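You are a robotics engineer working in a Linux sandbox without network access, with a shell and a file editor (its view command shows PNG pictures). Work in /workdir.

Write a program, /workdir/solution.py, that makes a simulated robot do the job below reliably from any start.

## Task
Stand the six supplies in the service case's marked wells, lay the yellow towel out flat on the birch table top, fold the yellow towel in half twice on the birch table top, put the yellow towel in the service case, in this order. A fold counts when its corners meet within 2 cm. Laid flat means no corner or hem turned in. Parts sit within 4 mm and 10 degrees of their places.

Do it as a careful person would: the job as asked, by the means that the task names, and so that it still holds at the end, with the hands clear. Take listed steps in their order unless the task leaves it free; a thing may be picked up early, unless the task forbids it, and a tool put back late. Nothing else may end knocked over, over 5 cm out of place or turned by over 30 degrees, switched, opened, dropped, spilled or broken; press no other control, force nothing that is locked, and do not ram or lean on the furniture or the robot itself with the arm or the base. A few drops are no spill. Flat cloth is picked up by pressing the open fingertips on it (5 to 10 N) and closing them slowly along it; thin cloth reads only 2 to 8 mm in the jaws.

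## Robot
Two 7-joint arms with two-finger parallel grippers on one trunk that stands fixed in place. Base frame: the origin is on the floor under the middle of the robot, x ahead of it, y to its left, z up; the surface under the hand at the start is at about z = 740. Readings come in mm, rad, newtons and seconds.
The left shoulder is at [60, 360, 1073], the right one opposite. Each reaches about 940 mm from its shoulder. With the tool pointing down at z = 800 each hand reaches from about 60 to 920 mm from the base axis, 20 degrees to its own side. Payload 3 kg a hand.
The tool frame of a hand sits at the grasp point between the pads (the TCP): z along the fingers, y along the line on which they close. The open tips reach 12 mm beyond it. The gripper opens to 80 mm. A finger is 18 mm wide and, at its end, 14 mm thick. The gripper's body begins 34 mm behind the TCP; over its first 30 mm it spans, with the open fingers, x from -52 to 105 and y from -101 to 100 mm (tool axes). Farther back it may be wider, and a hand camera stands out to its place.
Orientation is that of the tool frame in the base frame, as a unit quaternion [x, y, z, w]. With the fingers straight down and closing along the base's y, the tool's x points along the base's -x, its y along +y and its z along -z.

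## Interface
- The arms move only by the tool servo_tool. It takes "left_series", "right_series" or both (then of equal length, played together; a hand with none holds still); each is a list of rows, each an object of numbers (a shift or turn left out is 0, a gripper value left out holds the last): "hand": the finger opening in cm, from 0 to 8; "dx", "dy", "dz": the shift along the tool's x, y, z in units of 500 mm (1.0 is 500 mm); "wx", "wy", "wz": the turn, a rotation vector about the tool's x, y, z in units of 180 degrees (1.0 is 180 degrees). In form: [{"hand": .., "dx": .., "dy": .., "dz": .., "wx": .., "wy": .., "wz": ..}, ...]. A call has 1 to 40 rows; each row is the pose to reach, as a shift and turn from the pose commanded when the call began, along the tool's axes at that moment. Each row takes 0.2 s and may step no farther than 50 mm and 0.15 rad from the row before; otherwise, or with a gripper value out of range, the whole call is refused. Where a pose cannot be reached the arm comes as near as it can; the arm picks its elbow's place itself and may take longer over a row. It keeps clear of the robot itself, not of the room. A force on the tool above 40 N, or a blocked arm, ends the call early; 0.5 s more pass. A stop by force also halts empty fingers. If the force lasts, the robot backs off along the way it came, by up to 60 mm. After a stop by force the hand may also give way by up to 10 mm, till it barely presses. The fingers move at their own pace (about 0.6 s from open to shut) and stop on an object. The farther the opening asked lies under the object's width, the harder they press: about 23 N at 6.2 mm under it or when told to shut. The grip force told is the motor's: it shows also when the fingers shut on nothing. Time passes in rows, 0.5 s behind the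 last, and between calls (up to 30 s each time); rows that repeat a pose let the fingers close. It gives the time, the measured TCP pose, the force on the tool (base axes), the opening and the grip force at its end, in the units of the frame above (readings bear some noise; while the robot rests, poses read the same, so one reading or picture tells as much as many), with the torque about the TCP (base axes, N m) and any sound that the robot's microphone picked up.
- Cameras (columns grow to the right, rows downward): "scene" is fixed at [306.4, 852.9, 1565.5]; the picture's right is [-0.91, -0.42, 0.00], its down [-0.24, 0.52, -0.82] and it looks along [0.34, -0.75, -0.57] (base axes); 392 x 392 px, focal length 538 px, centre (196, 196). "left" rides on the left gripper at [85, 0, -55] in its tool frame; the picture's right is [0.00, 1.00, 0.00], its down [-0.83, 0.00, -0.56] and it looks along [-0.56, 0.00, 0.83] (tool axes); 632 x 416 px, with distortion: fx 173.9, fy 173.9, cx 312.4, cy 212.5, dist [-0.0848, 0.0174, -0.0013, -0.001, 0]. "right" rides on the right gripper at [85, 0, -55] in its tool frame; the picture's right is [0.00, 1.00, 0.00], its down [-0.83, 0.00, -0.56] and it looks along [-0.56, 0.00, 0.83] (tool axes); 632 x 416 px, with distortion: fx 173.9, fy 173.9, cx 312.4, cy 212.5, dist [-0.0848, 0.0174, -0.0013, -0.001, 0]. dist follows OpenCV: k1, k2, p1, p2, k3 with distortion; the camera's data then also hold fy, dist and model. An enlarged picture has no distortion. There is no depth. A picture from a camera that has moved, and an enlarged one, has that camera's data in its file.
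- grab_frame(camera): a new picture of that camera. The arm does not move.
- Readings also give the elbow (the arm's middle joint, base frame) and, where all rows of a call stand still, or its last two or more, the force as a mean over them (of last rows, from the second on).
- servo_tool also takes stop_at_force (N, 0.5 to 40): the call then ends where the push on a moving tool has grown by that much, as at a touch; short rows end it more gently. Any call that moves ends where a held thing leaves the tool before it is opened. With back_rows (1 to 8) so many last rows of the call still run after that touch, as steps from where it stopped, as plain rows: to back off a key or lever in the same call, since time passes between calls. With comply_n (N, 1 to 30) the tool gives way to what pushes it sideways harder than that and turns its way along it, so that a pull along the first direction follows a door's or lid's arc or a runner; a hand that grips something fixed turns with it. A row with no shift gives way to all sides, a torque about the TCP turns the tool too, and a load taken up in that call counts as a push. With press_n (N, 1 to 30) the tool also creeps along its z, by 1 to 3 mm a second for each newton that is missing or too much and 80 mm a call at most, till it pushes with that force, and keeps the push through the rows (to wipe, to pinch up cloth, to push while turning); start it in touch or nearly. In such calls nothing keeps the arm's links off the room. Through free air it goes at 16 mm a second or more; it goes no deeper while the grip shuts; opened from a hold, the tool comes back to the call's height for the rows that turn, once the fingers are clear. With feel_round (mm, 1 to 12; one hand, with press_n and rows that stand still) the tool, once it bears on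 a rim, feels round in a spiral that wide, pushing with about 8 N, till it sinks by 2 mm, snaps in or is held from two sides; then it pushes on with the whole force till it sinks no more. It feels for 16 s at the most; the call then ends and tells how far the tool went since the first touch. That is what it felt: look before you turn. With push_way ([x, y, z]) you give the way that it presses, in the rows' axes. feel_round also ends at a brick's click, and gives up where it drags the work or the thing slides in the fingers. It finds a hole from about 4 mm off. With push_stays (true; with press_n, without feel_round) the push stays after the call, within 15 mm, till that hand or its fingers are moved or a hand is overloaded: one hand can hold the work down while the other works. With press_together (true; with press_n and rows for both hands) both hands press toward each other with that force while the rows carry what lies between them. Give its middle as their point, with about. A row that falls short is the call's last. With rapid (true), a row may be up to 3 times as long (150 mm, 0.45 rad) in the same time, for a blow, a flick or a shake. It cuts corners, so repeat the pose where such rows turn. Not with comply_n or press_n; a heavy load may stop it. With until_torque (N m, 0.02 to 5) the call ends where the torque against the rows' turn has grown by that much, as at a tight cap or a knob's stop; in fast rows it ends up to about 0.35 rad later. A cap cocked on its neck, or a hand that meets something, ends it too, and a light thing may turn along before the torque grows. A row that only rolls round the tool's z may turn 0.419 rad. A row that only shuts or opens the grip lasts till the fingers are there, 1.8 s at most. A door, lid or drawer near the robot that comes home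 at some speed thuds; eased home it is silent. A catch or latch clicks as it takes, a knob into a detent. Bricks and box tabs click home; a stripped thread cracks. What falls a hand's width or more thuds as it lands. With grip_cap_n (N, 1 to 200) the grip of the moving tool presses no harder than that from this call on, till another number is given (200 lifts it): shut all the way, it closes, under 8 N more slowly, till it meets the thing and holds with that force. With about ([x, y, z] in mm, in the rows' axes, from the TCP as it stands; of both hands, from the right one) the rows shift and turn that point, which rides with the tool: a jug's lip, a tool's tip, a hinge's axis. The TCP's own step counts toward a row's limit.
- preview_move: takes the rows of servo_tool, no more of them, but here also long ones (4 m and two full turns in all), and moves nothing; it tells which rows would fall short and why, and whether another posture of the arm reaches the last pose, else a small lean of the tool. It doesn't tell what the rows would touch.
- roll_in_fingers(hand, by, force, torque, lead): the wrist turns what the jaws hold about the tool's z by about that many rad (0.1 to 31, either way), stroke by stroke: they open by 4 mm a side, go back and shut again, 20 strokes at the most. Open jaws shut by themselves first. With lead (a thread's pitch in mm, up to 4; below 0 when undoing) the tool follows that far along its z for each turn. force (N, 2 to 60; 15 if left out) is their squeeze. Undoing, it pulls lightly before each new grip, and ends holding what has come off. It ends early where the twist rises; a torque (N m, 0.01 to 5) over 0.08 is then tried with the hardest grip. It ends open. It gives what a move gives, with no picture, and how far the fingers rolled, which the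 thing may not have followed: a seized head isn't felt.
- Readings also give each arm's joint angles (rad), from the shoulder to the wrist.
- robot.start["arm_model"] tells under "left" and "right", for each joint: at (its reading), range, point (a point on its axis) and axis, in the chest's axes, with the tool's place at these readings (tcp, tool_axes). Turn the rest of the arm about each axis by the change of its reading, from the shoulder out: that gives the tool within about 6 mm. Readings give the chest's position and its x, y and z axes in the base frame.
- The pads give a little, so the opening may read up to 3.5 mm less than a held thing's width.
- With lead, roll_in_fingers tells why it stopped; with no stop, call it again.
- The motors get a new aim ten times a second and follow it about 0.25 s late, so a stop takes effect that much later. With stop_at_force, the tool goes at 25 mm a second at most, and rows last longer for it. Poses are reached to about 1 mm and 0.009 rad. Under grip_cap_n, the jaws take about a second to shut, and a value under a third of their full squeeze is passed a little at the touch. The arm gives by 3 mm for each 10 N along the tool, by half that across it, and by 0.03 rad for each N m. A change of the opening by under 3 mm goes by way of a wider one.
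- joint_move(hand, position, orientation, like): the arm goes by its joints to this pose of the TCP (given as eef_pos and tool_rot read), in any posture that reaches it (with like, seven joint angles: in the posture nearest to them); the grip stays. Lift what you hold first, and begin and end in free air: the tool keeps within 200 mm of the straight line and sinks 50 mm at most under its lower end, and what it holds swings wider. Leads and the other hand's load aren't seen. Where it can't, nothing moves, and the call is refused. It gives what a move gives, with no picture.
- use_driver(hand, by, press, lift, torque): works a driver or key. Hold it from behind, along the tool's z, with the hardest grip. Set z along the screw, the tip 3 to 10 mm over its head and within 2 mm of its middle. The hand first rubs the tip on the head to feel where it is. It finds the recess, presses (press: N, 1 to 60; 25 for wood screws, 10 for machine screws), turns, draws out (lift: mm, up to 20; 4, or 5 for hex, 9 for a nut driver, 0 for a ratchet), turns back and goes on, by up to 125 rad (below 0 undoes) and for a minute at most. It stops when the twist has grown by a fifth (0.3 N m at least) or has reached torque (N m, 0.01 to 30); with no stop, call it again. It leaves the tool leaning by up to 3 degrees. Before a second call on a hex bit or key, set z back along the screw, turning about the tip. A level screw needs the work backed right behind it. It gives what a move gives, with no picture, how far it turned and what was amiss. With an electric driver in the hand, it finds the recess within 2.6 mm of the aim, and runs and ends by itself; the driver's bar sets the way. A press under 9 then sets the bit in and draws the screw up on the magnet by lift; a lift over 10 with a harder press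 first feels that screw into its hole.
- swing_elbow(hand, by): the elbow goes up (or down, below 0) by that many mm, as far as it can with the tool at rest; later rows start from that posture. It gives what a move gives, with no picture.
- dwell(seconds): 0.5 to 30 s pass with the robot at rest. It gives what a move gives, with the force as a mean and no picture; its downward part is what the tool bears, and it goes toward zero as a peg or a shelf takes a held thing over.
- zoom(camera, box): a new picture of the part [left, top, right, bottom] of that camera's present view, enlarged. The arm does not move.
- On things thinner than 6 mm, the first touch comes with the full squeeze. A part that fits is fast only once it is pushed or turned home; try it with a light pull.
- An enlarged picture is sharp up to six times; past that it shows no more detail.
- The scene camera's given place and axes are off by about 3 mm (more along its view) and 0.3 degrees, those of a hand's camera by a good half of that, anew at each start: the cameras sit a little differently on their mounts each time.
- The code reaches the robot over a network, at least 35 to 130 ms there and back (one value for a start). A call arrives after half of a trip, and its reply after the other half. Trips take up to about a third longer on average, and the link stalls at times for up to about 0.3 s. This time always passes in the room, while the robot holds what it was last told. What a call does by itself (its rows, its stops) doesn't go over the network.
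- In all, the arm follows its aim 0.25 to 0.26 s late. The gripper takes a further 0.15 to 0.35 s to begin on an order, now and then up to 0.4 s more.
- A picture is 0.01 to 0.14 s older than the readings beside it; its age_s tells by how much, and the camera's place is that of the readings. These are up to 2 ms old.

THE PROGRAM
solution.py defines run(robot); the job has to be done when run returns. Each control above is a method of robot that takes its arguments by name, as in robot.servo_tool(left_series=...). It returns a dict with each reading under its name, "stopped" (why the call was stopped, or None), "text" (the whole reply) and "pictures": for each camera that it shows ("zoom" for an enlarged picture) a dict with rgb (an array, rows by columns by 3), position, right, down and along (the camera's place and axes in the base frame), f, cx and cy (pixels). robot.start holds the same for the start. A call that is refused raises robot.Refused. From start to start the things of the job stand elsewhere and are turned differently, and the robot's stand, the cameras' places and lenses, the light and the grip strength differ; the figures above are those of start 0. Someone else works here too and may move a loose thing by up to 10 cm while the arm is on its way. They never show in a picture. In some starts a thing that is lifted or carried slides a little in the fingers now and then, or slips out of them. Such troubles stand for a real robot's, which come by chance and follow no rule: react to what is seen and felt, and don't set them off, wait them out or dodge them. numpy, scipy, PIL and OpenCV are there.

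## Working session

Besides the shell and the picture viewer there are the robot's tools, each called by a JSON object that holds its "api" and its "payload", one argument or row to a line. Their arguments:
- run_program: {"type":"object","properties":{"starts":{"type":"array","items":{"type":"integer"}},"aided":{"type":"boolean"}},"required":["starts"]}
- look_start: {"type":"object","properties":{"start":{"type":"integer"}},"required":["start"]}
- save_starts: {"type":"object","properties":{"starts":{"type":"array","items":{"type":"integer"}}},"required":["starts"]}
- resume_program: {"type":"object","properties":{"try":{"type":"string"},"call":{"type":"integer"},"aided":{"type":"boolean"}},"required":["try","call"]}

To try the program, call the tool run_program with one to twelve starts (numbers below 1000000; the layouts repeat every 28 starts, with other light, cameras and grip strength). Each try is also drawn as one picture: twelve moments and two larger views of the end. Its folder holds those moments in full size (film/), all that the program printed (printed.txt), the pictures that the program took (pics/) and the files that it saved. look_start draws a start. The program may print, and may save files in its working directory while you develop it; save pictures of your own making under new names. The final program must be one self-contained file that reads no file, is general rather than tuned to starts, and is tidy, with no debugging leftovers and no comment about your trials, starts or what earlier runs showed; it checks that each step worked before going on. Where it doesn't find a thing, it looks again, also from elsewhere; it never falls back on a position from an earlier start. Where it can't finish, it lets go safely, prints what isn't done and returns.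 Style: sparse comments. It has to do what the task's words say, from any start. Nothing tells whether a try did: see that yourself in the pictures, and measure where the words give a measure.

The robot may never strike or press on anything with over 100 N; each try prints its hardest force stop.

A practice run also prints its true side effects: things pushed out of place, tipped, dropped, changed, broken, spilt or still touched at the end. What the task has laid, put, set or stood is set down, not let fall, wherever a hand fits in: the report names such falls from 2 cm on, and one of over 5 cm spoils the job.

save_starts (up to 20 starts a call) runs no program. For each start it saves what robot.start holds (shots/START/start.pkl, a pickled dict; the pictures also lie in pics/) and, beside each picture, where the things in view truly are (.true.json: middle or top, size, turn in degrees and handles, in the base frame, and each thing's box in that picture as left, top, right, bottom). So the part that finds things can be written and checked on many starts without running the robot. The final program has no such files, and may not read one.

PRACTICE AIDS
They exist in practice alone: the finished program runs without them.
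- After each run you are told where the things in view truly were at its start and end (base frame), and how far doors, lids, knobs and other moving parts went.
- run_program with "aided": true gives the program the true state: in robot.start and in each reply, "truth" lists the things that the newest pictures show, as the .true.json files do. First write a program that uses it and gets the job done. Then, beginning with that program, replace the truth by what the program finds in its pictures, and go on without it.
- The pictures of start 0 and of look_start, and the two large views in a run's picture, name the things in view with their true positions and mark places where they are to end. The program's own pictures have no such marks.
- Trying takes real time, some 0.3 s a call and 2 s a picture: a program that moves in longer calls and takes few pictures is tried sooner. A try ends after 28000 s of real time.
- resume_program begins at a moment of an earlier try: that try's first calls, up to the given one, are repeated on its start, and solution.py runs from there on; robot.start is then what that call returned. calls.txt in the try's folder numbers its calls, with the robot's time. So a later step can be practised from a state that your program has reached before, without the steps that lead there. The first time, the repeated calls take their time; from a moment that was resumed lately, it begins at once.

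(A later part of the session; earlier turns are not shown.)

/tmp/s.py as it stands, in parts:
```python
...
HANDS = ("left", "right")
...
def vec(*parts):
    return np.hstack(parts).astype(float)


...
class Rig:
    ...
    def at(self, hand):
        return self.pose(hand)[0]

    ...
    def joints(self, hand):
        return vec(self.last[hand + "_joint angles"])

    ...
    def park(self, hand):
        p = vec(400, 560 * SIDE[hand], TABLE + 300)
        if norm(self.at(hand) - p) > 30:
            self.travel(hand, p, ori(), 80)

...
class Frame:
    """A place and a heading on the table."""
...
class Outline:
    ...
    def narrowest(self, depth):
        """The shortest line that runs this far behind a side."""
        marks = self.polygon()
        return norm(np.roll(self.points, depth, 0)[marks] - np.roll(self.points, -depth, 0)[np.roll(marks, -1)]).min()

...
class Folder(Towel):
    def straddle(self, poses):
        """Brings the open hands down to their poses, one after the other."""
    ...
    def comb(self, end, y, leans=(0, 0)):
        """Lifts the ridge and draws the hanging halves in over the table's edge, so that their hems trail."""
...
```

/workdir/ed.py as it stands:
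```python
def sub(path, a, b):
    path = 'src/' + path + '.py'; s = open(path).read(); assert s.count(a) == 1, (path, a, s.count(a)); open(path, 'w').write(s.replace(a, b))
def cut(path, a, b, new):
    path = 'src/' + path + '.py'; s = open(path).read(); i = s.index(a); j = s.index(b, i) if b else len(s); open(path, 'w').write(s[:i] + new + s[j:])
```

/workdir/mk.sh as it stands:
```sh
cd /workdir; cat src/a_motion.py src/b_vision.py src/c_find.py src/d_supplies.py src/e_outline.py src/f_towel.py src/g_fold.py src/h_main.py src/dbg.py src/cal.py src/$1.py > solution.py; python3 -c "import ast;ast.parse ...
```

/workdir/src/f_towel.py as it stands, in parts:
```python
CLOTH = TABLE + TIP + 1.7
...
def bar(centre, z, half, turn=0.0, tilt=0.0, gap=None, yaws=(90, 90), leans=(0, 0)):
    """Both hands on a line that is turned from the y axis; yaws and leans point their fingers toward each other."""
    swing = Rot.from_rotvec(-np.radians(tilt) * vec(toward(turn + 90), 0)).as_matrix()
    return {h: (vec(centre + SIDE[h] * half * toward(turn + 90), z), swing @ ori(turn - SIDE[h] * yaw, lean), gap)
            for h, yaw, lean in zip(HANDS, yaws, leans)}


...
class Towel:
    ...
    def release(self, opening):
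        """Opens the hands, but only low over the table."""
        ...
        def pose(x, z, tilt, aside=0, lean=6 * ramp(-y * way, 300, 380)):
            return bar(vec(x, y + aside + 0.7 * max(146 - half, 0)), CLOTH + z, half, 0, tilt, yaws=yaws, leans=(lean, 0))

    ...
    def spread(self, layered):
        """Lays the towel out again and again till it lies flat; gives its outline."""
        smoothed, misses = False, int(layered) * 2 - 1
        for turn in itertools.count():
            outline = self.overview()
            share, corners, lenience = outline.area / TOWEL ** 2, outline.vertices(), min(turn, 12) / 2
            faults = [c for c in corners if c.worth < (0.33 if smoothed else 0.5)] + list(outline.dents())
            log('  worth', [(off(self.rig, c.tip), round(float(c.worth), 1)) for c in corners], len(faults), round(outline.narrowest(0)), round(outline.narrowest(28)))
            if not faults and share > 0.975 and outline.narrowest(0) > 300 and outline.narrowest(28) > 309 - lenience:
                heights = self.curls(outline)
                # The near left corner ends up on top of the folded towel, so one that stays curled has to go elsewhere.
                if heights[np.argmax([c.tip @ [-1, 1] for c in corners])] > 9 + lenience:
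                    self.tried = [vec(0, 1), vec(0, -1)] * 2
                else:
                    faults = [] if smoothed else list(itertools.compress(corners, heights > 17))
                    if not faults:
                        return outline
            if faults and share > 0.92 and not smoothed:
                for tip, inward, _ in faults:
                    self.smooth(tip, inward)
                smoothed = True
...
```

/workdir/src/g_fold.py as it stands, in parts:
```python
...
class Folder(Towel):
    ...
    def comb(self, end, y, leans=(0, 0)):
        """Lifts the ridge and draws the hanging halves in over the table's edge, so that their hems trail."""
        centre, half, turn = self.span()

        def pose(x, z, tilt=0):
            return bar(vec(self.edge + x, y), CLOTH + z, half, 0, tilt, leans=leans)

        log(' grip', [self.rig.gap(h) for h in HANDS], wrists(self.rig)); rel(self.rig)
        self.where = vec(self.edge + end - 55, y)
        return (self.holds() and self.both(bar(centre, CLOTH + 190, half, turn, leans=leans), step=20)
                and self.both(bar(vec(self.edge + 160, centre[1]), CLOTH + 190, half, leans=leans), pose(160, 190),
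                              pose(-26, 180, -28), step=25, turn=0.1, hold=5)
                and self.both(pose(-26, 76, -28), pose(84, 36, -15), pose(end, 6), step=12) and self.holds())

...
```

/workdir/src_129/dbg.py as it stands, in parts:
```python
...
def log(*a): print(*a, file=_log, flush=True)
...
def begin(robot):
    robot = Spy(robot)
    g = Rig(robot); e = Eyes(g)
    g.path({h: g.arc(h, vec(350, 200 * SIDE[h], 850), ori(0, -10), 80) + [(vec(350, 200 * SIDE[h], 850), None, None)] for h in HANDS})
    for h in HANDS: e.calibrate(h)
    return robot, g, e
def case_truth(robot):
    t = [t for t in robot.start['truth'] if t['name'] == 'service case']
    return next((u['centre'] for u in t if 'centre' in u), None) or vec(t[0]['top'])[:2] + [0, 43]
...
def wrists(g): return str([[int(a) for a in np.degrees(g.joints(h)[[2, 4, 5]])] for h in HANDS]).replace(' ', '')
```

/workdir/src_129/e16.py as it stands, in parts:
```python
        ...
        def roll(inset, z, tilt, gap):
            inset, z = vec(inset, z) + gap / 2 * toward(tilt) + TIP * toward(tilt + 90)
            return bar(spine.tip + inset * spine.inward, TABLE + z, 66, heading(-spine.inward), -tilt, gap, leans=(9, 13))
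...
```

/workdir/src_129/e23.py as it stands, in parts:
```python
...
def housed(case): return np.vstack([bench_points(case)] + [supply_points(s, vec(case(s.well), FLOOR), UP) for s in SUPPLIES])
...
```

```bash
cd /workdir && cat src/b_vision.py src/d_supplies.py; cat build.py
```

```text
LENS = np.array([85.0, 0.0, -55.0])
LENS_AXES = np.array([[0.0, 1.0, 0.0], [-0.826, 0.0, -0.563], [-0.563, 0.0, 0.826]])
WOOD_TINT = np.array([0.2, 0.34])
PADS_SEEN = np.array([0.4, 29.5, 105.65])


def ramp(value, low, high):
    return np.clip((value - low) / (high - low), 0, 1)


def grid(centre, half, step):
    """Points of a square raster; the first index runs along x."""
    ticks = np.arange(-half, half + step / 2, step)
    return np.stack(np.meshgrid(ticks, ticks, indexing="ij"), -1) + centre[:2]


def lifted(xy, z):
    return np.concatenate([xy, np.full(np.shape(xy)[:-1] + (1,), float(z))], -1)


def tint_of(rgb):
    level = np.log(rgb.astype(np.float32) + 4)
    return level[..., :2] - level[..., 1:]


class View:
    """An undistorted picture with its camera."""

    def __init__(self, picture, offset, cast):
        self.rgb = np.asarray(picture["rgb"])
        self.axes = np.array([picture["right"], picture["down"], picture["along"]], float)
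        self.origin = picture["position"] + offset @ self.axes
        self.f, self.middle = picture["f"], vec(picture["cx"], picture["cy"]) - 0.5
        self.tint = tint_of(cv2.GaussianBlur(self.rgb, (0, 0), 0.8)) - np.float32(cast)

    def project(self, points):
        q = (points - self.origin) @ self.axes.T
        return self.middle + self.f * q[..., :2] / np.maximum(q[..., 2:], 1)

    def on_plane(self, pixels, z):
        ray = lifted((np.asarray(pixels, float) - self.middle) / self.f, 1) @ self.axes
        return self.origin + ray * (z - self.origin[2]) / ray[..., 2:]

    def read(self, image, points, outside=0.0):
        pixels = self.project(points)
        return ndimage.map_coordinates(image, [pixels[..., 1], pixels[..., 0]], order=1, cval=outside)

    def likeness(self, tint, pale=False):
        """How far each pixel has this colour; yellow and orange must match more closely, being near the wood's."""
        along, across = self.tint @ unit(tint), self.tint @ unit([-tint[1], tint[0]])
        stray = np.degrees(np.abs(np.arctan2(across, along)))
        width, least = (12, 0.35 if pale else 0.55) if min(tint) > 0.18 else (25, 0.37)
        return ramp(along / norm(tint), least - 0.15, least + 0.15) * ramp(stray, width + 4, width - 4)

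    def bare(self):
        """Pixels that show the bare birch."""
        red = self.rgb[..., 0]
        wood = (norm(self.tint - WOOD_TINT) < 0.18) | ((red > 248) & (abs(self.tint[..., 1] - 0.3) < 0.18))
        return np.float32(wood & (red > 0.4 * np.percentile(red, 85)))


def blobs(mask, count, least=25):
    """The pixels (column, row) of the largest patches."""
    _, labels, stats, _ = cv2.connectedComponentsWithStats(np.uint8(mask))
    largest = 1 + np.argsort(-stats[1:, 4])[:count]
    return [np.argwhere(labels == k)[:, ::-1] for k in largest if stats[k, 4] >= least]


class Eyes:
    def __init__(self, rig):
        self.rig = rig
        self.offset = {h: np.zeros(3) for h in HANDS}
        self.cast = {h: np.zeros(2) for h in HANDS}

    def snap(self, hand, low, high):
        """An enlarged picture between two corners, given as slopes from the optical axis."""
        lens = self.rig.robot.start["pictures"][hand]
        size = vec(np.shape(lens["rgb"])[1::-1])
        low, high = (vec(lens["cx"], lens["cy"]) + lens["f"] * vec(corner) for corner in (low, high))
        low = np.clip(low, 0, size - 40)
        box = vec(low, np.clip(high, low + 40, size))
        reply = self.rig.robot.zoom(camera=hand, box=[int(b) for b in box])
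        return View(reply["pictures"]["zoom"], self.offset[hand], self.cast[hand])

    def look(self, hand, point, radius):
        p, r = self.rig.pose(hand)
        q = LENS_AXES @ (r.T @ (point - p) - LENS)
        slope, half = np.arctan2(q[:2], q[2]), np.arctan2(radius, np.hypot(q[:2], q[2]))
        return self.snap(hand, *np.tan(np.clip([slope - half, slope + half], -1.2, 1.2)))

    def look_from(self, hand, eye, yaw, point, radius, alone=True):
        """Brings the camera to eye, or as near as it reaches, with the point in view above the fingers."""
        for _ in range(30):
            to = point - eye
            r = ori(yaw, np.clip(np.degrees(np.arctan2(to[:2] @ toward(yaw), -to[2])) - 20, -35, 25))
            if stretch(hand, eye - r @ LENS, r) < 690:
                break
            eye = eye + vec(15 * unit(SHOULDER[hand][:2] - eye[:2]), 0)
        if alone:
            self.rig.park(OTHER[hand])
        self.rig.travel(hand, eye - r @ LENS, r, 80)
        return self.look(hand, point, radius)

    def calibrate(self, hand):
        """Over bare table: the colour cast from the wood, the camera's seat from the open fingertips."""
        view = self.snap(hand, (-0.55, -0.2), (0.55, 0.5))
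        u, v = np.meshgrid(np.arange(0.28, 0.5, 0.0005), np.arange(0.18, 0.4, 0.0005))
        inner, top = [], []
        for side in (-1, 1):
            red = view.read(np.float32(view.rgb[..., 0]), view.origin + 100 * np.dstack([side * u, v, u * 0 + 1]) @ view.axes)
            dark, light = np.percentile(red, [5, 70])
            parts, _ = ndimage.label(red < (dark + light) / 2)
            pad = parts == np.bincount(parts[parts > 0], minlength=2).argmax()
            if light < 1.6 * dark or pad[0].any() or pad[:, 0].any():
                return False
            inner.append(u[0, np.argmax(pad.sum(0) > 30)])
            top.append(v[np.argmax(pad.sum(1) > 50), 0])
        depth = self.rig.gap(hand) / sum(inner)
        offset = PADS_SEEN - depth * vec((inner[1] - inner[0]) / 2, np.mean(top), 1)
        cast = np.median(view.tint[:len(view.tint) // 2].reshape(-1, 2), 0) - WOOD_TINT
        log('calib', hand, offset.round(2), cast.round(2))
        if norm(offset) > 15 or norm(cast) > 0.25:
            return False
        self.offset[hand], self.cast[hand] = offset, self.cast[hand] + cast
        return True


Job = namedtuple("Job", "supply hand offset width pick put goal")


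def hand_boxes(gap):
    """The hand as boxes in tool axes, for the half with y above zero."""
    g = gap / 2
    return np.array([[(-9.5, g, -6), (9.5, g + 14.5, TIP)], [(-10.5, g + 8, -15), (10.5, g + 21, -6)],
                     [(-11, g + 12, -34), (11, g + 26.5, -15)], [(-20, 0, -110), (20, 103, -34)],
                     [(-52, 0, -80), (-29, 17, -39)], [(20, 0, -80), (66, 8, -48)], [(66, 0, -80), (107, 16, -35)]])


def clearance(p, r, gap, points):
    local = (points[norm(points - p) < 170] - p) @ r
    local[:, 1] = abs(local[:, 1])
    boxes = hand_boxes(gap)[:, :, None]
    return norm(np.maximum(np.maximum(boxes[:, 0] - local, local - boxes[:, 1]), 0)).min(initial=50)


def supply_points(supply, foot, axis):
    circle = toward(np.arange(0, 360, 30)).T @ np.linalg.svd(axis[None])[2][1:]
    levels = [(supply.radius, z) for z in np.arange(supply.label + 5, 0, -9)]
    levels += [(supply.cap, supply.height), (supply.cap, supply.height - 9), (supply.cap / 3, supply.height)]
    return foot + np.vstack([radius * circle + z * axis for radius, z in levels])


def bench_points(case):
    """Room to keep out of: the case, the parts beside its wells and the leaflet that leans behind the supplies."""
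    x, y = grid(vec(0, 5), 400, 10).reshape(-1, 2).T
    inside = (abs(x) <= 100) & (abs(y) <= 145)
    z = np.select([x >= 245, (y >= 195) & (x > -70), inside & (abs(x) < 95) & (abs(y + 45) < 95), inside],
                  [TABLE + (x - 240) * 1.6, TABLE + np.where(x > 90, 64, 28), FLOOR - 2, RIM])
    return np.c_[case(np.c_[x, y]), z][z > 0]


def first_choice(options):
    return max(options, key=lambda option: option[0], default=(None, None))


def merit(hand, p, r, gap, points):
    """Rates a pose by the room around the hand and the ease of the arm; None if it will not do."""
    if not (in_reach(hand, p, r) and in_reach(hand, vec(p[:2], CRUISE), r)):
        return None
    room = clearance(p, r, gap, points)
    strain = 0.1 * max(stretch(hand, p, r) - 685, 0) + 0.004 * abs(wrist_turn(hand, p, angles(r)[0]) + 30)
    return 20 + min(room, 10) - strain - 0.035 * abs(angles(r)[1]) if room > 1.5 else None


class Supplies:
    def __init__(self, rig, eyes):
        self.rig, self.eyes = rig, eyes
        self.case = None
        self.housed = set()
        self.seen = {}

    def loose(self):
        return [s for s in SUPPLIES if s not in self.housed]

    def locate_case(self):
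        """Finds the case; a supply that no view shows in its well counts as loose again."""
        spots = [(650, 190), (650, -50), (650, 420), (480, 190), (780, 190), (480, -100), (600, -350)]
        looks = [(vec(spot) - [40, 0], vec(spot), 185) for spot in spots]
        if self.case:
            looks = [(self.case(x, y), self.case(0, 100), 130) for x, y in ((-130, 100), (-60, -30), (-90, 200))] + looks
        sure, sightings = set(), 0
        for eye, spot, radius in looks:
            hand = "left" if spot[1] > -60 else "right"
            view = self.eyes.look_from(hand, vec(eye, TABLE + 175 + radius), 0, vec(spot, DECK), radius)
            case, agreed = find_case(view, self.housed)
            log('case', case and (case.origin.round(1), round(case.yaw, 2)), len(agreed))
            if case:
                self.case, sure, sightings = case, sure | set(agreed), sightings + 1
                if self.housed <= sure or sightings == 3:
                    break
        if not sightings:
            raise Failed("the service case was not found")
        self.housed &= sure

    def survey(self, first=()):
        """Looks for the loose supplies, place by place, each place from two sides."""
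        places = [self.case(p) for p in ((160, 40), (130, -210), (10, -20), (160, 190), (-20, -300), (-200, 100),
                                         (-200, -150), (0, 250), (-200, 350), (-200, -400), (160, -90))]
        best = {s: best_of([]) for s in self.loose()}
        for spot in list(first) + places:
            if all(seen.score >= 0.47 for seen in best.values()):
                break
            hand = "left" if spot[1] > -30 else "right"
            views = [self.eyes.look_from(hand, vec(spot + [-90, y], TABLE + 290), 0, vec(spot, TABLE + 30), 150)
                     for y in (70, -70)]
            for supply in best:
                for find, handicap in ((find_standing, 0), (find_fallen, 0.1)):
                    if best[supply].score < 0.47:
                        seen = find(views, supply)
                        log('  see', supply.name, find.__name__, round(seen.score, 2), seen.score > .3 and (self.rig.robot.err(supply, seen.foot + seen.axis * supply.height / 2), seen.foot[2].round(), seen.axis.round(2)))
                        if seen.score > best[supply].score + handicap:
                            best[supply] = seen
        self.seen = {s: seen for s, seen in best.items() if seen.score > 0.33}

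    def obstacles(self, but):
        return np.vstack([bench_points(self.case)]
                         + [supply_points(s, vec(self.case(s.well), FLOOR), UP) for s in self.housed]
                         + [supply_points(s, seen.foot, seen.axis) for s, seen in self.seen.items() if s != but])

    def free_spot(self):
        """A bare patch of table that both hands reach."""
        middle = vec(400, 0)
        view = self.eyes.look_from("left", vec(middle, TABLE + 330), 0, vec(middle, TABLE), 230)
        places = grid(middle, 240, 4)
        bare = ndimage.median_filter(view.read(view.bare(), lifted(places, TABLE)) > 0.5, 3)
        worth = np.minimum(4 * ndimage.distance_transform_edt(bare), 135) - 0.15 * norm(places - middle)
        return places.reshape(-1, 2)[worth.argmax()]

    def plan_upright(self, supply, goal):
        """The hand, lean and headings with the most room around the supply and around its goal."""
        def best_axes(hand, p, lean, gap):
            rated = ((merit(hand, p, r, gap, points), r) for r in (ori(yaw, lean) for yaw in range(-180, 180, 10)))
            return first_choice(option for option in rated if option[0])

        points, options = self.obstacles(supply), []
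        slim = supply.cap < supply.radius - 2
        width = supply.cap + (supply.cap if slim else supply.radius)
        depths = (supply.height - supply.neck - 15.5,) if slim else (12, 4)
        for hand, depth, lean in itertools.product(HANDS, depths, (0, 8, -8, 16, -16, 24, -24, -34)):
            offset = (supply.height - depth) * UP
            here, pick = best_axes(hand, self.seen[supply].foot + offset, lean, width + 14)
            there, put = best_axes(hand, goal + offset, lean, width + 8) if here else (None, None)
            if there:
                options.append((here + there + 0.25 * depth, Job(supply, hand, offset, width, pick, put, goal)))
        return first_choice(options)[1]

    def plan_raise(self, supply):
        """Takes a lying supply at a slant, so that a quarter turn of the hand stands it up on the spot."""
        (_, foot, axis), points, options = self.seen[supply], self.obstacles(supply), []
        pick, put = ori(heading(axis), -48), ori(heading(axis), 42)
        along = max(0.55 * supply.height, 33)
        offset = along * axis + (max(supply.radius + 2, 17) + TABLE - foot[2] - along * axis[2]) * UP
        goal = vec((foot + offset)[:2], TABLE)
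        poses = (foot + offset, pick), (goal + along * UP, put)
        for hand in HANDS:
            rates = [merit(hand, p, r, 2 * supply.radius + 14, points) for p, r in poses]
            sideways = abs(np.sin(np.radians(wrist_turn(hand, goal, heading(axis)))))
            if all(rates) and sideways > 0.8 and self.case.local(goal)[0] < -200:
                options.append((sideways, Job(supply, hand, offset, 2 * supply.radius, pick, put, goal)))
        return first_choice(options)[1]

    def plan_lay(self, supply, spot):
        """Takes a fallen supply from above and lays it where there is room to raise it."""
        (_, foot, axis), points, options = self.seen[supply], self.obstacles(supply), []
        holds = [(z, supply.radius) for z in np.linspace(9, supply.label, 4)] + [(supply.height - 7, supply.cap)]
        for hand, (along, radius), flip, lean, roll, way in itertools.product(
                HANDS, holds, (0, 180), (0, 15, -15, -30), (0, 20, -20), (90, -90)):
            offset = along * axis + max(2, 16 - supply.radius + abs(roll) * 0.4) * UP
            pick = ori(heading(axis) + flip, lean, roll)
            bearing = heading(spot - SHOULDER[hand][:2]) + way
            put = ori(bearing + flip, lean)
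            rate = merit(hand, foot + offset, pick, 2 * radius + 8, points)
            if rate and in_reach(hand, vec(spot, TABLE), put):
                goal = vec(spot - along * toward(bearing), TABLE + supply.radius)
                rate -= 0.05 * abs(along - 0.45 * supply.height) + 0.15 * abs(roll)
                options.append((rate, Job(supply, hand, offset, 2 * radius, pick, put, goal)))
        return first_choice(options)[1]

    def next_job(self):
        loose = [s for s in self.loose() if s in self.seen]
        for supply in sorted(loose, key=lambda s: self.seen[s].axis[2] > 0.9):
            if self.seen[supply].axis[2] > 0.9:
                job = self.plan_upright(supply, vec(self.case(supply.well), FLOOR))
                if not job and self.case.local(self.seen[supply].foot)[0] > -150:
                    job = self.plan_upright(supply, vec(self.free_spot(), TABLE))
            else:
                job = self.plan_raise(supply) or self.plan_lay(supply, self.free_spot())
            if job:
                return job
        return None

    def pick(self, job):
        """Grips the supply; False if it or its neighbours are no longer where they were seen."""
        rig, supply, hand = self.rig, job.supply, job.hand
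        _, foot, axis = self.seen[supply]
        middle, opening = foot + 0.6 * supply.height * axis, job.width + 14
        rig.park(OTHER[hand])
        rig.travel(hand, vec((foot + job.offset)[:2], CRUISE), job.pick, 80, grip_cap_n=200)
        view = self.eyes.look(hand, middle, 125)
        for other in self.seen:
            seen = find_standing([view], other)
            if other != supply and seen.score > 0.6 and self.seen[other].axis[2] > 0.9:
                self.seen[other] = seen
        room = [clearance(foot + job.offset, job.pick, gap, self.obstacles(supply)) for gap in (opening, opening - 6)]
        opening -= 6 * (room[0] < 1.5)
        if max(room) < 0.5 or slide_supply([(view, view.likeness(supply.tint))], supply, foot, axis, 6).score < 0.25:
            return False
        over = job.offset + (supply.height * axis[2] - job.offset[2] + 17 if axis[2] > 0.9 else 35) * UP
        rig.move(hand, foot + over + 18 * UP, job.pick, opening, step=25)
        view = self.eyes.look(hand, middle, 60)
        score, foot, _ = slide_supply([(view, view.likeness(supply.tint))], supply, foot, axis, 9)
        log(' hover', round(score, 2), rig.robot.err(supply, foot + axis * supply.height / 2))
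        if score < 0.3:
            return False
        foot = foot + vec(0.6 * job.pick[:2, 0], 0)
        rig.settle(hand, foot + over, job.pick)
        if rig.move(hand, foot + job.offset, job.pick, step=4, stop_at_force=5):
            if norm(rig.at(hand) - foot - job.offset) > 5:
                return False
        else:
            rig.settle(hand, foot + job.offset, job.pick)
        rig.move(hand, gap=0)
        log(' shut', brief(rig, hand), job.width); inhand(rig, hand, supply)
        if abs(rig.gap(hand) - job.width + 1) > 4:
            rig.move(hand, gap=opening)
            return False
        return True

    def holding(self, job):
        return self.rig.gap(job.hand) > 8

    def carry(self, job, grip):
        """Takes the supply over its goal, no higher than the things on the way require."""
        rig, hand, points = self.rig, job.hand, self.obstacles(job.supply)
        start = rig.at(hand)[2] + 25
        upright = self.seen[job.supply].axis[2] > 0.9
        for z in np.arange(max(start, DECK + 28 + grip[2]) if upright else CRUISE - 30, CRUISE + 20, 8):
            way = rig.arc(hand, job.goal + grip, job.put, height=z)
            poses = [blend(a, b, t) for a, b in zip(way, way[1:]) for t in np.linspace(0, 1, 12)]
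            tall = points[points[:, 2] > z - grip[2] - 18, :2]
            if all(clearance(p, r, job.width, points) > 14 and norm(tall - p[:2]).min(initial=99) > job.supply.radius + 18
                   for p, r in poses):
                break
        rig.move(hand, way[0][0], step=12)
        return self.holding(job) and not rig.path({hand: way}, step=30) and self.holding(job)

    def let_go(self, job):
        self.rig.move(job.hand, gap=job.width + 8)
        self.rig.shift(job.hand, 50 * UP, step=12)

    def set_down(self, job, grip):
        rig, hand, supply = self.rig, job.hand, job.supply
        axis = job.put @ job.pick.T @ self.seen[supply].axis
        rig.move(hand, job.goal + grip + (18 - supply.height * min(axis[2], 0)) * UP, job.put, step=20)
        rig.move(hand, job.goal + grip - 6 * UP, job.put, step=2, stop_at_force=3)
        held = self.holding(job)
        self.let_go(job)
        self.seen[supply] = Sighting(1.0, job.goal, UP if axis[2] > 0.9 else vec(unit(axis[:2]), 0))
        return held

    def sink(self, job, seat):
        """Lowers the supply; where it meets the edge of its well, a light push lets it slide in."""
        rig, hand, before = self.rig, job.hand, np.inf
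        rig.move(hand, seat - 2 * UP, job.put, step=2.5, stop_at_force=4)
        log(' down', round(rig.at(hand)[2] - seat[2], 1))
        while self.holding(job) and 2 < rig.at(hand)[2] - seat[2] < before - 0.7:
            before = rig.at(hand)[2] - seat[2]
            rig.move(hand, hold=4, press_n=5, push_way=(-UP @ job.put).tolist())
            log(' down', round(rig.at(hand)[2] - seat[2], 1))
        return rig.at(hand)[2] - seat[2] < 13

    def insert(self, job, grip):
        rig, hand, well = self.rig, job.hand, job.goal[:2]
        found, score = find_ring(self.eyes.look(hand, vec(well, DECK), 55), job.supply, well, 6)
        log(' ring', round(score, 2), (found - well).round(1), (found - job.supply.well - rig.robot.all['service case']['centre'][:2]).round(1))
        if score < 0.35:
            rig.travel(hand, vec(well + 20 * toward(angles(job.put)[0]), CRUISE), job.put)
            found, score = find_ring(self.eyes.look(hand, vec(well, DECK), 55), job.supply, well, 9)
            if score < 0.35:
                return False
        rig.path({hand: [(vec(found, rig.at(hand)[2]), job.put, None), (vec(found, DECK + 18) + grip, None, None)]}, step=20)
        around = Frame(found, angles(job.put)[0])
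        for aside in ((0, 0), (1.3, 0), (-1.3, 0), (0, 1.3), (0, -1.3), (2.8, 0), (-2.8, 0)):
            rig.settle(hand, vec(around(aside), rig.at(hand)[2]), job.put)
            inhand(rig, hand, job.supply)
            seated = self.sink(job, vec(around(aside), FLOOR) + grip)
            if seated or not self.holding(job):
                break
            rig.shift(hand, 9 * UP, step=5)
        if not (seated and self.holding(job)):
            return False
        self.let_go(job)
        self.case = Frame(self.case.origin + (found - well) / 2, self.case.yaw)
        self.housed.add(job.supply)
        del self.seen[job.supply]
        return True

    def roll_free(self, supply):
        """Rolls a fallen supply under the closed fingertips, away from what hems it in."""
        def room(way):
            near, far = (norm(walls - (middle + ahead * way)[:2]) for ahead in (12, 30))
            return near.min() + 0.01 * far.clip(0, 60).sum()

        rig, (_, foot, axis), points, options = self.rig, self.seen[supply], self.obstacles(supply), []
        middle = foot + 0.6 * supply.label * axis
        walls, top = points[points[:, 2] > middle[2], :2], middle + (supply.radius + TIP) * UP
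        away = max((vec(toward(heading(axis) + turn), 0) for turn in (90, -90)), key=room)
        for hand, turn, lean, back in itertools.product(HANDS, (0, 90, 180, -90), (0, 15, -15, -30), (10, 5, 0, -4, -8)):
            r, half = ori(heading(axis) + turn, lean * (turn % 180 == 0)), 9 if turn % 180 else 14
            stroke = [top - back * away, top + (back + 2 * half - 5) * away]
            rates = [merit(hand, p, r, 0, points) for p in stroke]
            if all(rates) and abs(back) < half - 3:
                options.append((min(rates) + 2 * (back + half), (hand, r, stroke)))
        if axis[2] > 0.9 or not options:
            return False
        hand, r, (start, end) = first_choice(options)[1]
        log('roll', supply.name, hand, start.round(), end.round(), angles(r).round())
        rig.park(OTHER[hand])
        rig.travel(hand, start + 20 * UP, r, 0)
        if rig.move(hand, start - 8 * UP, r, step=2, stop_at_force=3):
            rig.move(hand, hold=4, press_n=3, push_way=(-UP @ r).tolist())
            rig.shift(hand, end - start, step=3, hold=2)
        rig.shift(hand, 40 * UP, step=10)
        return True

    def do(self, job):
        grip = job.put @ job.pick.T @ job.offset
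        if not self.pick(job):
            return False
        if self.carry(job, grip) and (self.insert if job.goal[2] == FLOOR else self.set_down)(job, grip):
            return True
        if self.holding(job) and self.rig.gap(job.hand) < job.width + 3:
            back = job._replace(put=job.pick, goal=self.seen[job.supply].foot)
            self.rig.travel(job.hand, vec((back.goal + job.offset)[:2], CRUISE), job.pick)
            self.set_down(back, job.offset)
        else:
            self.housed.add(job.supply)
            self.rig.wait(3)
        return False

    def stow(self):
        self.survey()
        for _ in range(30):
            job = self.next_job()
            if job: log(job.supply.name, job.hand, job.offset.round(), angles(job.pick).round(), angles(job.put).round(), job.goal.round())
            if job and self.do(job):
                continue
            changed = [self.rig.at(job.hand)[:2]] if job else [self.seen[s].foot[:2] for s in self.seen if self.roll_free(s)]
            waiting = self.loose()
            self.locate_case()
            if not self.loose() or not changed and self.loose() == waiting:
                break
            self.survey(changed)
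        if self.loose():
            raise Failed("not in their wells: " + ", ".join(s.name for s in self.loose()))

import re, ast, builtins, sys
parts = 'a_motion b_vision c_find d_supplies e_outline f_towel g_fold h_main'.split()
DBG = ('log(', 'note(', 'rel(', 'closeup(', 'inhand(', 'state(', 'if job: log(', 'for h in hands: log(')
out = []
for p in parts:
    lines = [l for l in open(f'src/{p}.py').read().strip('\n').split('\n') if not l.strip().startswith(DBG)]
    out.append('\n'.join(lines))
s = '\n\n\n'.join(out) + '\n'
tree = ast.parse(s)
names = {n.id for n in ast.walk(tree) if isinstance(n, ast.Name) and isinstance(n.ctx, ast.Load)}
known = set(dir(builtins)) | {n.id for n in ast.walk(tree) if isinstance(n, ast.Name) and isinstance(n.ctx, ast.Store)}
known |= {n.name for n in ast.walk(tree) if isinstance(n, (ast.FunctionDef, ast.ClassDef))} | {n.arg for n in ast.walk(tree) if isinstance(n, ast.arg)}
known |= {a.asname or a.name for n in ast.walk(tree) if isinstance(n, (ast.Import, ast.ImportFrom)) for a in n.names}
print('undefined', names - known)
used = names | {n.attr for n in ast.walk(tree) if isinstance(n, ast.Attribute)}
print('unused defs', [n.name for n in ast.walk(tree) if isinstance(n, ast.FunctionDef) and n.name not in used and not n.name.startswith('__') and n.name != 'run'])
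for f in ast.walk(tree):
    if isinstance(f, ast.FunctionDef):
        st = {n.id for n in ast.walk(f) if isinstance(n, ast.Name) and isinstance(n.ctx, ast.Store)}
        ld = {n.id for n in ast.walk(f) if isinstance(n, ast.Name) and isinstance(n.ctx, ast.Load)}
        if st - ld - {'_'}: print('unused in', f.name, st - ld - {'_'})
for i, l in enumerate(s.split('\n'), 1):
    if re.search(r'truth|robot\.err|robot\.all|open\(|\boff\(|\brel\(', l): print('LEFT', i, l)
    if len(l) > 130: print('long', i, len(l))
open(sys.argv[1] if len(sys.argv) > 1 else 'solution.py', 'w').write(s)
print(s.count('\n'), 'lines')
```

```bash
cd /workdir && python3 build.py /tmp/clean.py; for d in runs/130_* runs/129_*; do echo -n "$d: "; grep -E "bear|folded\?|smooth" $d/log.txt | sed 's/  bear //; s/ folded? \(\[[^]]*\]\).*/F\1/; s/  smooth.*/S/' | tr '\n' ' ' | sed 's/[()]//g; s/, / /g' | cut -c1-620; echo; done
```

```text
undefined {'trouble'}
unused defs []
1547 lines
runs/130_start30: F[160.4 318.2] [754.4 5.64] F[159.1 318. ] [752.2 3.62] [753.6 5.24] [755.3 5.58 755.4 6.4] F[162.5 164.8] F[162.9 164.6] [756.3 5.59] F[161.8 166.5] [754.1 6.62] 

runs/130_start33: [756.4 4.85] S [753.9 5.51] S F[160.2 319.2] [754.3 5.78] F[159.7 318. ] [752.3 2.14] [754.1 5.5] [754.9 3.87 754.8 7.63] F[161.6 166.5] F[162.1 165.9] [756.6 4.71] F[162.5 165.6] [754.2 5.74] F[164.7 166.2] [754.1 4.28] S 

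runs/130_start34: [754.1 5.87] S [754.1 4.2] S [753.8 5.68] S F[160.4 320.1] [754.4 5.01] F[158.6 318.1] [752.5 2.4] [753.8 5.62] [755.1 5.33 755.3 7.52] F[161.5 163.3] F[161.8 162.9] [756.4 4.4] F[162.1 163.2] 

runs/130_start35: 
runs/130_start39: F[159.9 320.8] [754.4 4.39] F[158.7 319.8] [752.2 2.58] [754.0 5.24] [754.8 3.33 755.1 6.05] F[162.3 162.8] F[162.5 162.5] [756.4 4.35] F[162.2 163.1] [754.3 5.61] F[161.9 163.1] 

runs/130_start42: F[161.9 317.9] [754.4 5.88] F[160.3 316.8] [752.3 2.41] [753.9 5.14] [754.9 5.69 755.2 6.17] F[161.8 164.5] F[161.8 164.5] [756.3 3.88] F[162.4 162.4] [786.0 5.68] F[162.2 162.4] [785.8 7.02] F[162.2 162.6] [786.1 5.46] F[162.2 162.4] [785.8 5.9] F[162.6 162.7] [785.9 6.68] F[162.4 162.6] [785.9 6.26] 

runs/129_start0: F[161.1 319.3] [754.4 5.26] F[159.4 318.4] [752.6 1.98] [754.0 5.01] [755.1 4.29 755.5 7.28] F[162.1 163.5] F[161.9 163.8] [756.5 4.19] F[162.4 163.7] [754.4 6.02] F[165.1 166. ] 

runs/129_start13: F[159.8 319.6] [754.5 5.32] F[159.1 317.6] [752.4 3.17] [753.7 5.97] [755.0 3.54 755.3 7.9] F[162.4 163.3] F[162.1 163.4] [756.6 3.95] F[162.7 163.1] [754.4 5.35] F[164.8 167.5] 

runs/129_start15: S F[159.7 318.4] [754.4 5.23] F[159.  317.5] [752.2 2.34] [754.0 5.45] [755.1 3.92 755.5 7.1] F[161.7 162.8] F[161.7 163.2] [756.3 4.47] F[162.6 162.9] [754.4 4.89] F[165.4 168.7] 

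runs/129_start17: S F[162.7 320.2] [754.7 4.35] F[159.8 317.2] [752.2 3.11] [754.0 5.43] [755.2 3.48 755.5 7.74] [755.3 3.85 755.5 5.82] [755.0 4.52 755.1 4.86] F[158.8 324.8] [752.3 2.64] [753.4 5.23] [755.1 5.57 755.4 7.12] F[187.  205.7] 

runs/129_start4: S S S F[160.9 319.5] [754.3 4.59] F[159.9 319.1] [752.2 2.36] [753.8 5.88] [755.2 4.54 754.9 7.55] F[159.  162.5] F[158.9 162.5] [756.1 5.31] F[159.4 163.2] [754.1 5.29] F[165.5 167.5] 

runs/129_start9: 
```

```bash
cd /workdir && cat curl.py | head -30; python3 curl.py 122 125 129 130 2>&1 | cut -c1-200
```

```text
import glob, numpy as np, re, sys
for d in sorted(sum((glob.glob(f'runs/{a}_*') for a in sys.argv[1:]), [])):
    T=re.split(r'(?m)^view',open(d+'/log.txt').read())[1:]; K=lambda t:np.array(eval(re.search(r'own=(\S+)',t)[1]),float)
    j=next((j for j,t in enumerate(T) if ' in [' in t),None)
    if j is None: continue
    i=max(i for i in range(j) if 'curls' in T[i]); F=K(T[i]); o=[(F[:,:2]@w).argmax() for w in ([-1,-1],[1,-1],[1,1],[-1,1])]
    est=dict(re.findall(r"'c(\d):\d+', (-?\d+)\)",T[i].split('curls')[1]))
    Q=K(T[j+1]) if j+1<len(T) else np.array(eval(re.search(r' in \[.*?\] \S+ (\S+)',T[j])[1]),float)
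    D=np.linalg.norm(Q[:,None]-Q,axis=2).max(); S=K(T[j]); 
    print(d[5:].replace('_start',':'),''.join(map(str,o)),'flat',*(F[o,2]-741).astype(int),'est',*[est.get(str(k)) for k in o],'tab z',*(S[o,2]-741).astype(int),'bay z',*(Q[o,2]-748).astype(int),'x',*(Q[o,0]-Q[o[0],0]).astype(int),'max',round(D))
122:12 2301 flat 0 0 1 0 est 0 -1 1 0 tab z 0 1 1 4 bay z 0 1 3 5 x 0 -3 -4 1 max 7
122:9 1230 flat 0 0 1 0 est -4 -3 0 0 tab z 1 1 2 5 bay z 1 2 3 6 x 0 -3 -6 4 max 11
125:1 0123 flat 4 0 0 0 est 6 1 1 0 tab z 2 1 1 2 bay z 0 1 2 3 x 0 -3 -5 -2 max 7
125:14 2103 flat 5 18 0 8 est 5 15 1 8 tab z 0 9 9 16 bay z 0 11 12 19 x 0 -2 -6 9 max 22
125:16 1032 flat 10 1 11 4 est 7 -1 12 4 tab z 0 1 3 8 bay z 0 1 3 8 x 0 -2 -3 3 max 11
125:3 1032 flat 17 0 2 5 est 17 -1 2 5 tab z 0 1 0 11 bay z 0 1 4 14 x 0 1 -9 3 max 18
129:0 1230 flat 0 0 0 1 est 0 0 0 0 tab z 0 1 3 6 bay z 0 2 3 7 x 0 -3 -5 0 max 7
129:13 1032 flat 6 0 3 0 est 5 -3 3 0 tab z 0 0 2 3 bay z 0 2 3 5 x 0 -4 -3 3 max 8
129:15 0123 flat 0 0 0 0 est -5 -4 -1 0 tab z 0 2 5 7 bay z 0 0 7 7 x 0 -6 -9 7 max 17
129:4 1230 flat 0 0 2 1 est -4 -2 2 0 tab z 0 0 1 6 bay z 2 2 4 8 x 0 -7 -10 -7 max 11
130:30 2103 flat 3 12 1 10 est 5 14 2 9 tab z 0 3 7 17 bay z 0 5 8 18 x 0 -1 0 11 max 21
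130:33 1032 flat 7 0 14 2 est 7 -2 11 2 tab z 0 1 2 8 bay z 9 15 18 11 x 0 0 0 9 max 13
130:39 0123 flat 1 1 0 2 est 3 1 1 1 tab z 0 2 7 8 bay z 0 2 6 7 x 0 -2 -1 2 max 7
```

```bash
cd /workdir && python3 - <<'E'
from ed import *
sub('f_towel','''                # The near left corner ends up on top of the folded towel, so one that stays curled has to go elsewhere.
                if heights[np.argmax([c.tip @ [-1, 1] for c in corners])] > 9 + lenience:
''','''                near_left, near_right, far_right, _ = np.roll(heights.clip(0), -np.argmax([c.tip @ [-1, 1] for c in corners]))
                # Curled corners would prop the folded towel open, least so at the far left: a quarter turn moves them on.
                if near_left + 0.6 * far_right + 0.3 * near_right > 10 + lenience:
''')
sub('f_towel','if not faults and share > 0.975 and outline.narrowest(0) > 300 and outline.narrowest(28) > 309 - lenience:',
 '''square = len(corners) == 4 and outline.narrowest(0) > 300 and outline.narrowest(28) > 309 - lenience
            if square and share > 0.975 and not faults:''')
sub('g_fold','pose(-26, 180, -28)','pose(-42, 180, -28)')
sub('g_fold','self.both(pose(-26, 76, -28), pose(84, 36, -15), pose(end, 6), step=12)','self.both(pose(-42, 78, -28), pose(84, 36, -15), pose(end, 6), step=12)')
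E
cat > src/e39.py <<'E'
def run(robot):
    robot, g, e = begin(robot)
    case = Frame(case_truth(robot), 0)
    T = Folder(g, e, case, housed(case)); T.holds = lambda: True
    both = T.both
    def b(*p, **k):
        ok = both(*p, **k); log(ok, [(g.at(h) - p[-1][h][0]).round(1).tolist() for h in HANDS], wrists(g), [np.degrees(g.joints(h)[[1,3]]).round().tolist() for h in HANDS]); return ok
    T.both = b
    T.straddle(bar(vec(450, 0), CLOTH + 60, 141, gap=0)); T.comb(172, 0)
    T.release(24); g.park('left')
    T.straddle(bar(vec(T.edge + 130, 65), CLOTH + 30, 66, -70, gap=0, leans=(7, 6))); T.comb(200, 45, (8, 2))
E
sh mk.sh e39
```

```text
(no output)
```

{"api": "run_program", "payload": {
  "starts": [2],
  "aided": true
}}

```text
start 2: the program ran to its end; ended at 60 s after 29 calls; force stops 0; side effects: none; picture: runs/132_start2/film.png
truly, at the start (base frame, mm): air duster can middle [805.0, 205.0, 789.0], turned -64.0 degrees; screen cleaner bottle middle [754.0, 69.0, 781.0], turned 169.0 degrees; foam swab tube middle [799.0, 270.0, 782.0], turned -26.0 degrees; thermal paste jar middle [711.0, -44.0, 763.0], turned -108.0 degrees; fan oil bottle middle [814.0, 135.0, 773.0], turned -86.0 degrees; solder coil tube middle [792.0, 16.0, 776.0], turned -65.0 degrees; yellow towel middle [572.0, -133.0, 759.0], its own corners [[688.0, -130.0, 744.0], [641.0, -169.0, 741.0], [538.0, -218.0, 741.0], [514.0, -4.0, 741.0]], 29% lying open; birch table top top [661.0, 65.0, 740.0], turned 90.0 degrees; service case top [621.0, 97.0, 747.0], turned 90.0 degrees; tube shield middle [739.0, 355.0, 771.0], turned -90.0 degrees; service case middle [621.0, 140.0, 756.0], turned -90.0 degrees; fuse cap middle [683.0, 355.0, 753.0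], turned -90.0 degrees; amplifier knob middle [627.0, 355.0, 749.0], turned -110.0 degrees; amplifier knob middle [571.0, 355.0, 749.0], turned -65.0 degrees; tube shield middle [795.0, 355.0, 771.0], turned -90.0 degrees; amplifier knob middle [627.0, 415.0, 749.0], turned -30.0 degrees
truly, at the end (base frame, mm): air duster can middle [805.0, 205.0, 789.0], turned -64.0 degrees; screen cleaner bottle middle [754.0, 69.0, 781.0], turned 169.0 degrees; foam swab tube middle [799.0, 270.0, 782.0], turned -26.0 degrees; thermal paste jar middle [711.0, -44.0, 763.0], turned -108.0 degrees; fan oil bottle middle [814.0, 135.0, 773.0], turned -86.0 degrees; solder coil tube middle [792.0, 16.0, 776.0], turned -65.0 degrees; yellow towel middle [572.0, -133.0, 759.0], its own corners [[688.0, -130.0, 744.0], [641.0, -169.0, 741.0], [538.0, -218.0, 741.0], [514.0, -4.0, 741.0]], 29% lying open; birch table top top [661.0, 65.0, 740.0], turned 90.0 degrees; service case top [621.0, 97.0, 747.0], turned 90.0 degrees; service case middle [621.0, 140.0, 756.0], turned -90.0 degrees; amplifier knob middle [571.0, 355.0, 749.0], turned -65.0 degrees; amplifier knob middle [627.0, 355.0, 749.0], turned -110.0 degrees; amplifier knob middle [571.0, 415.0, 749.0], turned -130.0 degrees; fuse cap middle [683.0, 355.0, 753.0], turned -90.0 degrees; amplifier knob middle [627.0, 415.0, 749.0], turned -30.0 degrees; tube shield middle [739.0, 355.0, 771.0], turned -90.0 degrees
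```

```bash
cd /workdir && cut -c1-200 runs/132_*/log.txt
```

```text
calib left [-0.19  2.16 -0.74] [0.13 0.06]
calib right [-1.71  1.58  1.68] [ 0.03 -0.01]
edge 236.0 246.0
 grip [0.0, 0.0] [[2,-1,18],[11,-9,18]]
   rel [[239,-130,-70],[192,-169,-73],[89,-218,-73],[65,-4,-73]] pairs=[61,215,114,215,174,208]
True [[2.0, 2.3, -0.5], [-0.0, 0.2, 0.2]] [[2,0,39],[15,2,39]] [[-5.0, 146.0], [-6.0, 146.0]]
True [[-1.5, -2.3, -0.5], [-0.3, 0.1, 1.0]] [[3,24,62],[15,29,65]] [[-27.0, 167.0], [-28.0, 167.0]]
True [[-0.9, -1.0, 0.7], [-0.8, 0.6, -0.9]] [[-6,15,8],[0,4,7]] [[21.0, 151.0], [22.0, 151.0]]
   [28] left hand out of reach, approached as far as the arm can: row 1 (row 1: the arm would meet the other arm; short by 12.0 mm and 0.0 rad)
 grip [0.2, 0.1] [[-67,62,49],[-3,-13,10]]
   rel [[292,236,-61],[313,179,-64],[324,65,-64],[115,115,-64]] pairs=[61,215,114,215,174,208]
   [29] right hand out of reach, approached as far as the arm can: row 1 (row 1: the arm would meet the other arm; short by 16.0 mm and 0.0 rad)
False [[-3.2, -0.6, -102.7], [4.0, 1.2, -156.1]] [[-70,59,50],[-3,-13,10]] [[38.0, 138.0], [21.0, 144.0]]
```

```bash
cd /workdir && grep -hE "rel\[\[| grip" runs/129_*/log.txt runs/130_*/log.txt | sed 's/\]\] \[\[.*/]]/' | tr '\n' ' '; echo; tail -8 runs/132_*/calls.txt | cut -c1-200; grep -h "meet the other" runs/129_*/log.txt runs/130_*/log.txt | cut -c1-150
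```

```text
 grip [2.6, 2.7] [[19,-25,32],[17,-38,11]]    rel[[36,-36,28],[2,-26,10]]  grip [7.1, 8.7] [[41,-35,32],[5,-24,12]]  grip [2.5, 2.9] [[15,-20,28],[4,-12,9]]    rel[[33,-33,22],[17,-51,14]]  grip [7.2, 7.1] [[39,-31,25],[22,-48,16]]  grip [2.9, 2.7] [[9,-13,27],[28,-50,18]]    rel[[34,-34,23],[3,-32,8]]  grip [4.0, 7.8] [[39,-30,25],[6,-30,11]]  grip [2.5, 2.7] [[12,-15,35],[0,3,8]]    rel[[34,-33,22],[11,-46,12]]    rel[[35,-35,22],[3,-33,9]]  grip [5.9, 2.5] [[39,-32,25],[7,-30,12]]  grip [2.6, 2.9] [[13,-17,32],[-1,2,7]]    rel[[32,-31,22],[9,-43,10]]  grip [4.3, 2.9] [[37,-30,24],[13,-38,13]]  grip [2.4, 2.7] [[7,-11,25],[3,-7,10]]    rel[[33,-32,22],[14,-50,13]]  grip [7.3, 6.6] [[38,-30,25],[19,-45,15]]  grip [3.9, 2.4] [[6,-8,27],[4,-10,9]]    rel[[32,-30,22],[14,-49,12]]  grip [5.1, 2.6] [[37,-27,24],[18,-44,15]]  grip [2.8, 2.7] [[21,-29,30],[0,-2,9]]    rel[[32,-32,21],[10,-44,11]]  grip [3.8, 7.4] [[38,-30,24],[14,-40,13]]  grip [3.0, 3.0] [[12,-17,27],[-1,2,7]]    rel[[33,-32,22],[6,-37,9]]  grip [4.4, 7.7] [[38,-30,24],[9,-34,12]]  grip [2.7, 2.9] [[17,-27,22],[-18,36,15]]    rel[[31,-30,21],[-11,8,6]]  grip [3.9, 2.8] [[37,-28,24],[-13,6,8]] 
22 47.0 s servo_tool
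23 47.9 s servo_tool
24 49.0 s servo_tool
25 54.6 s servo_tool
26 56.0 s servo_tool
27 57.9 s servo_tool
28 58.7 s servo_tool
29 59.5 s servo_tool
   [223] left hand out of reach, approached as far as the arm can: row 6 (row 6: the arm would meet the other arm; short by 7.0 mm and 0.017 rad)
   [224] left hand out of reach, approached as far as the arm can: row 1 (row 1: the arm would meet the other arm; short by 30.0 mm and 0.035 rad)
   [226] left hand out of reach, approached as far as the arm can: row 2 (row 2: the arm would meet the other arm; short by 20.0 mm and 0.017 rad)
   [229] left hand out of reach, approached as far as the arm can: row 2 (row 2: the arm would meet the other arm; short by 4.0 mm and 0.0 rad)
   [248] right hand out of reach, approached as far as the arm can: row 6 (row 6: the arm would meet the other arm; short by 34.0 mm and 0.052 rad)
   [249] right hand out of reach, approached as far as the arm can: row 1 (row 1: the arm would meet the other arm; short by 27.0 mm and 0.035 rad)
   [251] right hand out of reach, approached as far as the arm can: row 2 (row 2: the arm would meet the other arm; short by 24.0 mm and 0.017 rad)
```

View /workdir/runs/132_start2/film.png

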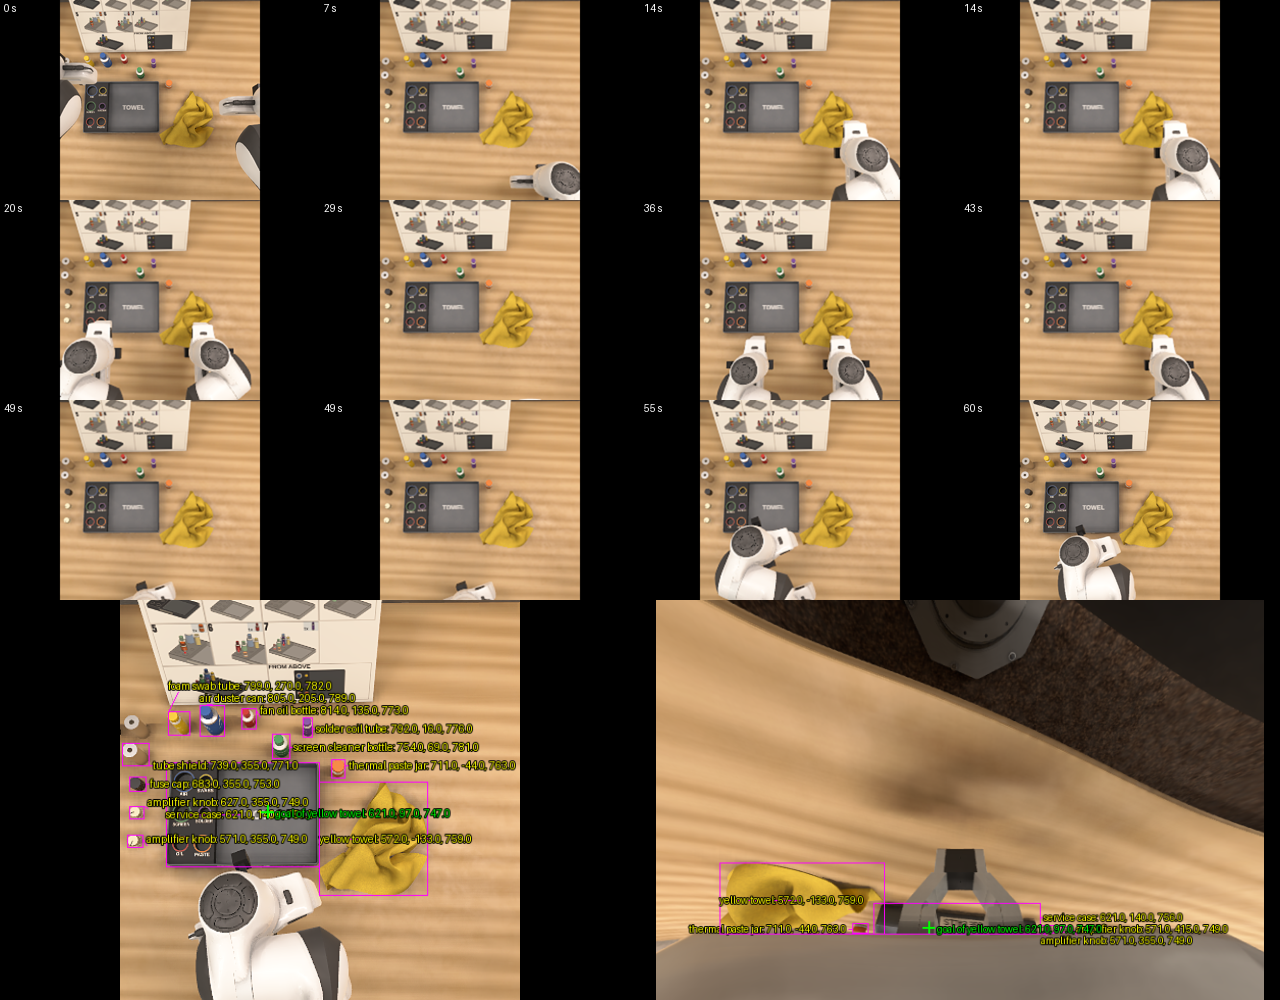

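```bash
cd /workdir && grep -c "meet the other" runs/129_*/log.txt runs/130_*/log.txt | grep -v ":0"; sed -i 's/CLOTH + 30, 66, -70, gap=0/CLOTH + 5, 66, -70, gap=40/' src/e39.py; sh mk.sh e39
```

```text
runs/129_start4/log.txt:4
runs/130_start35/log.txt:3
```

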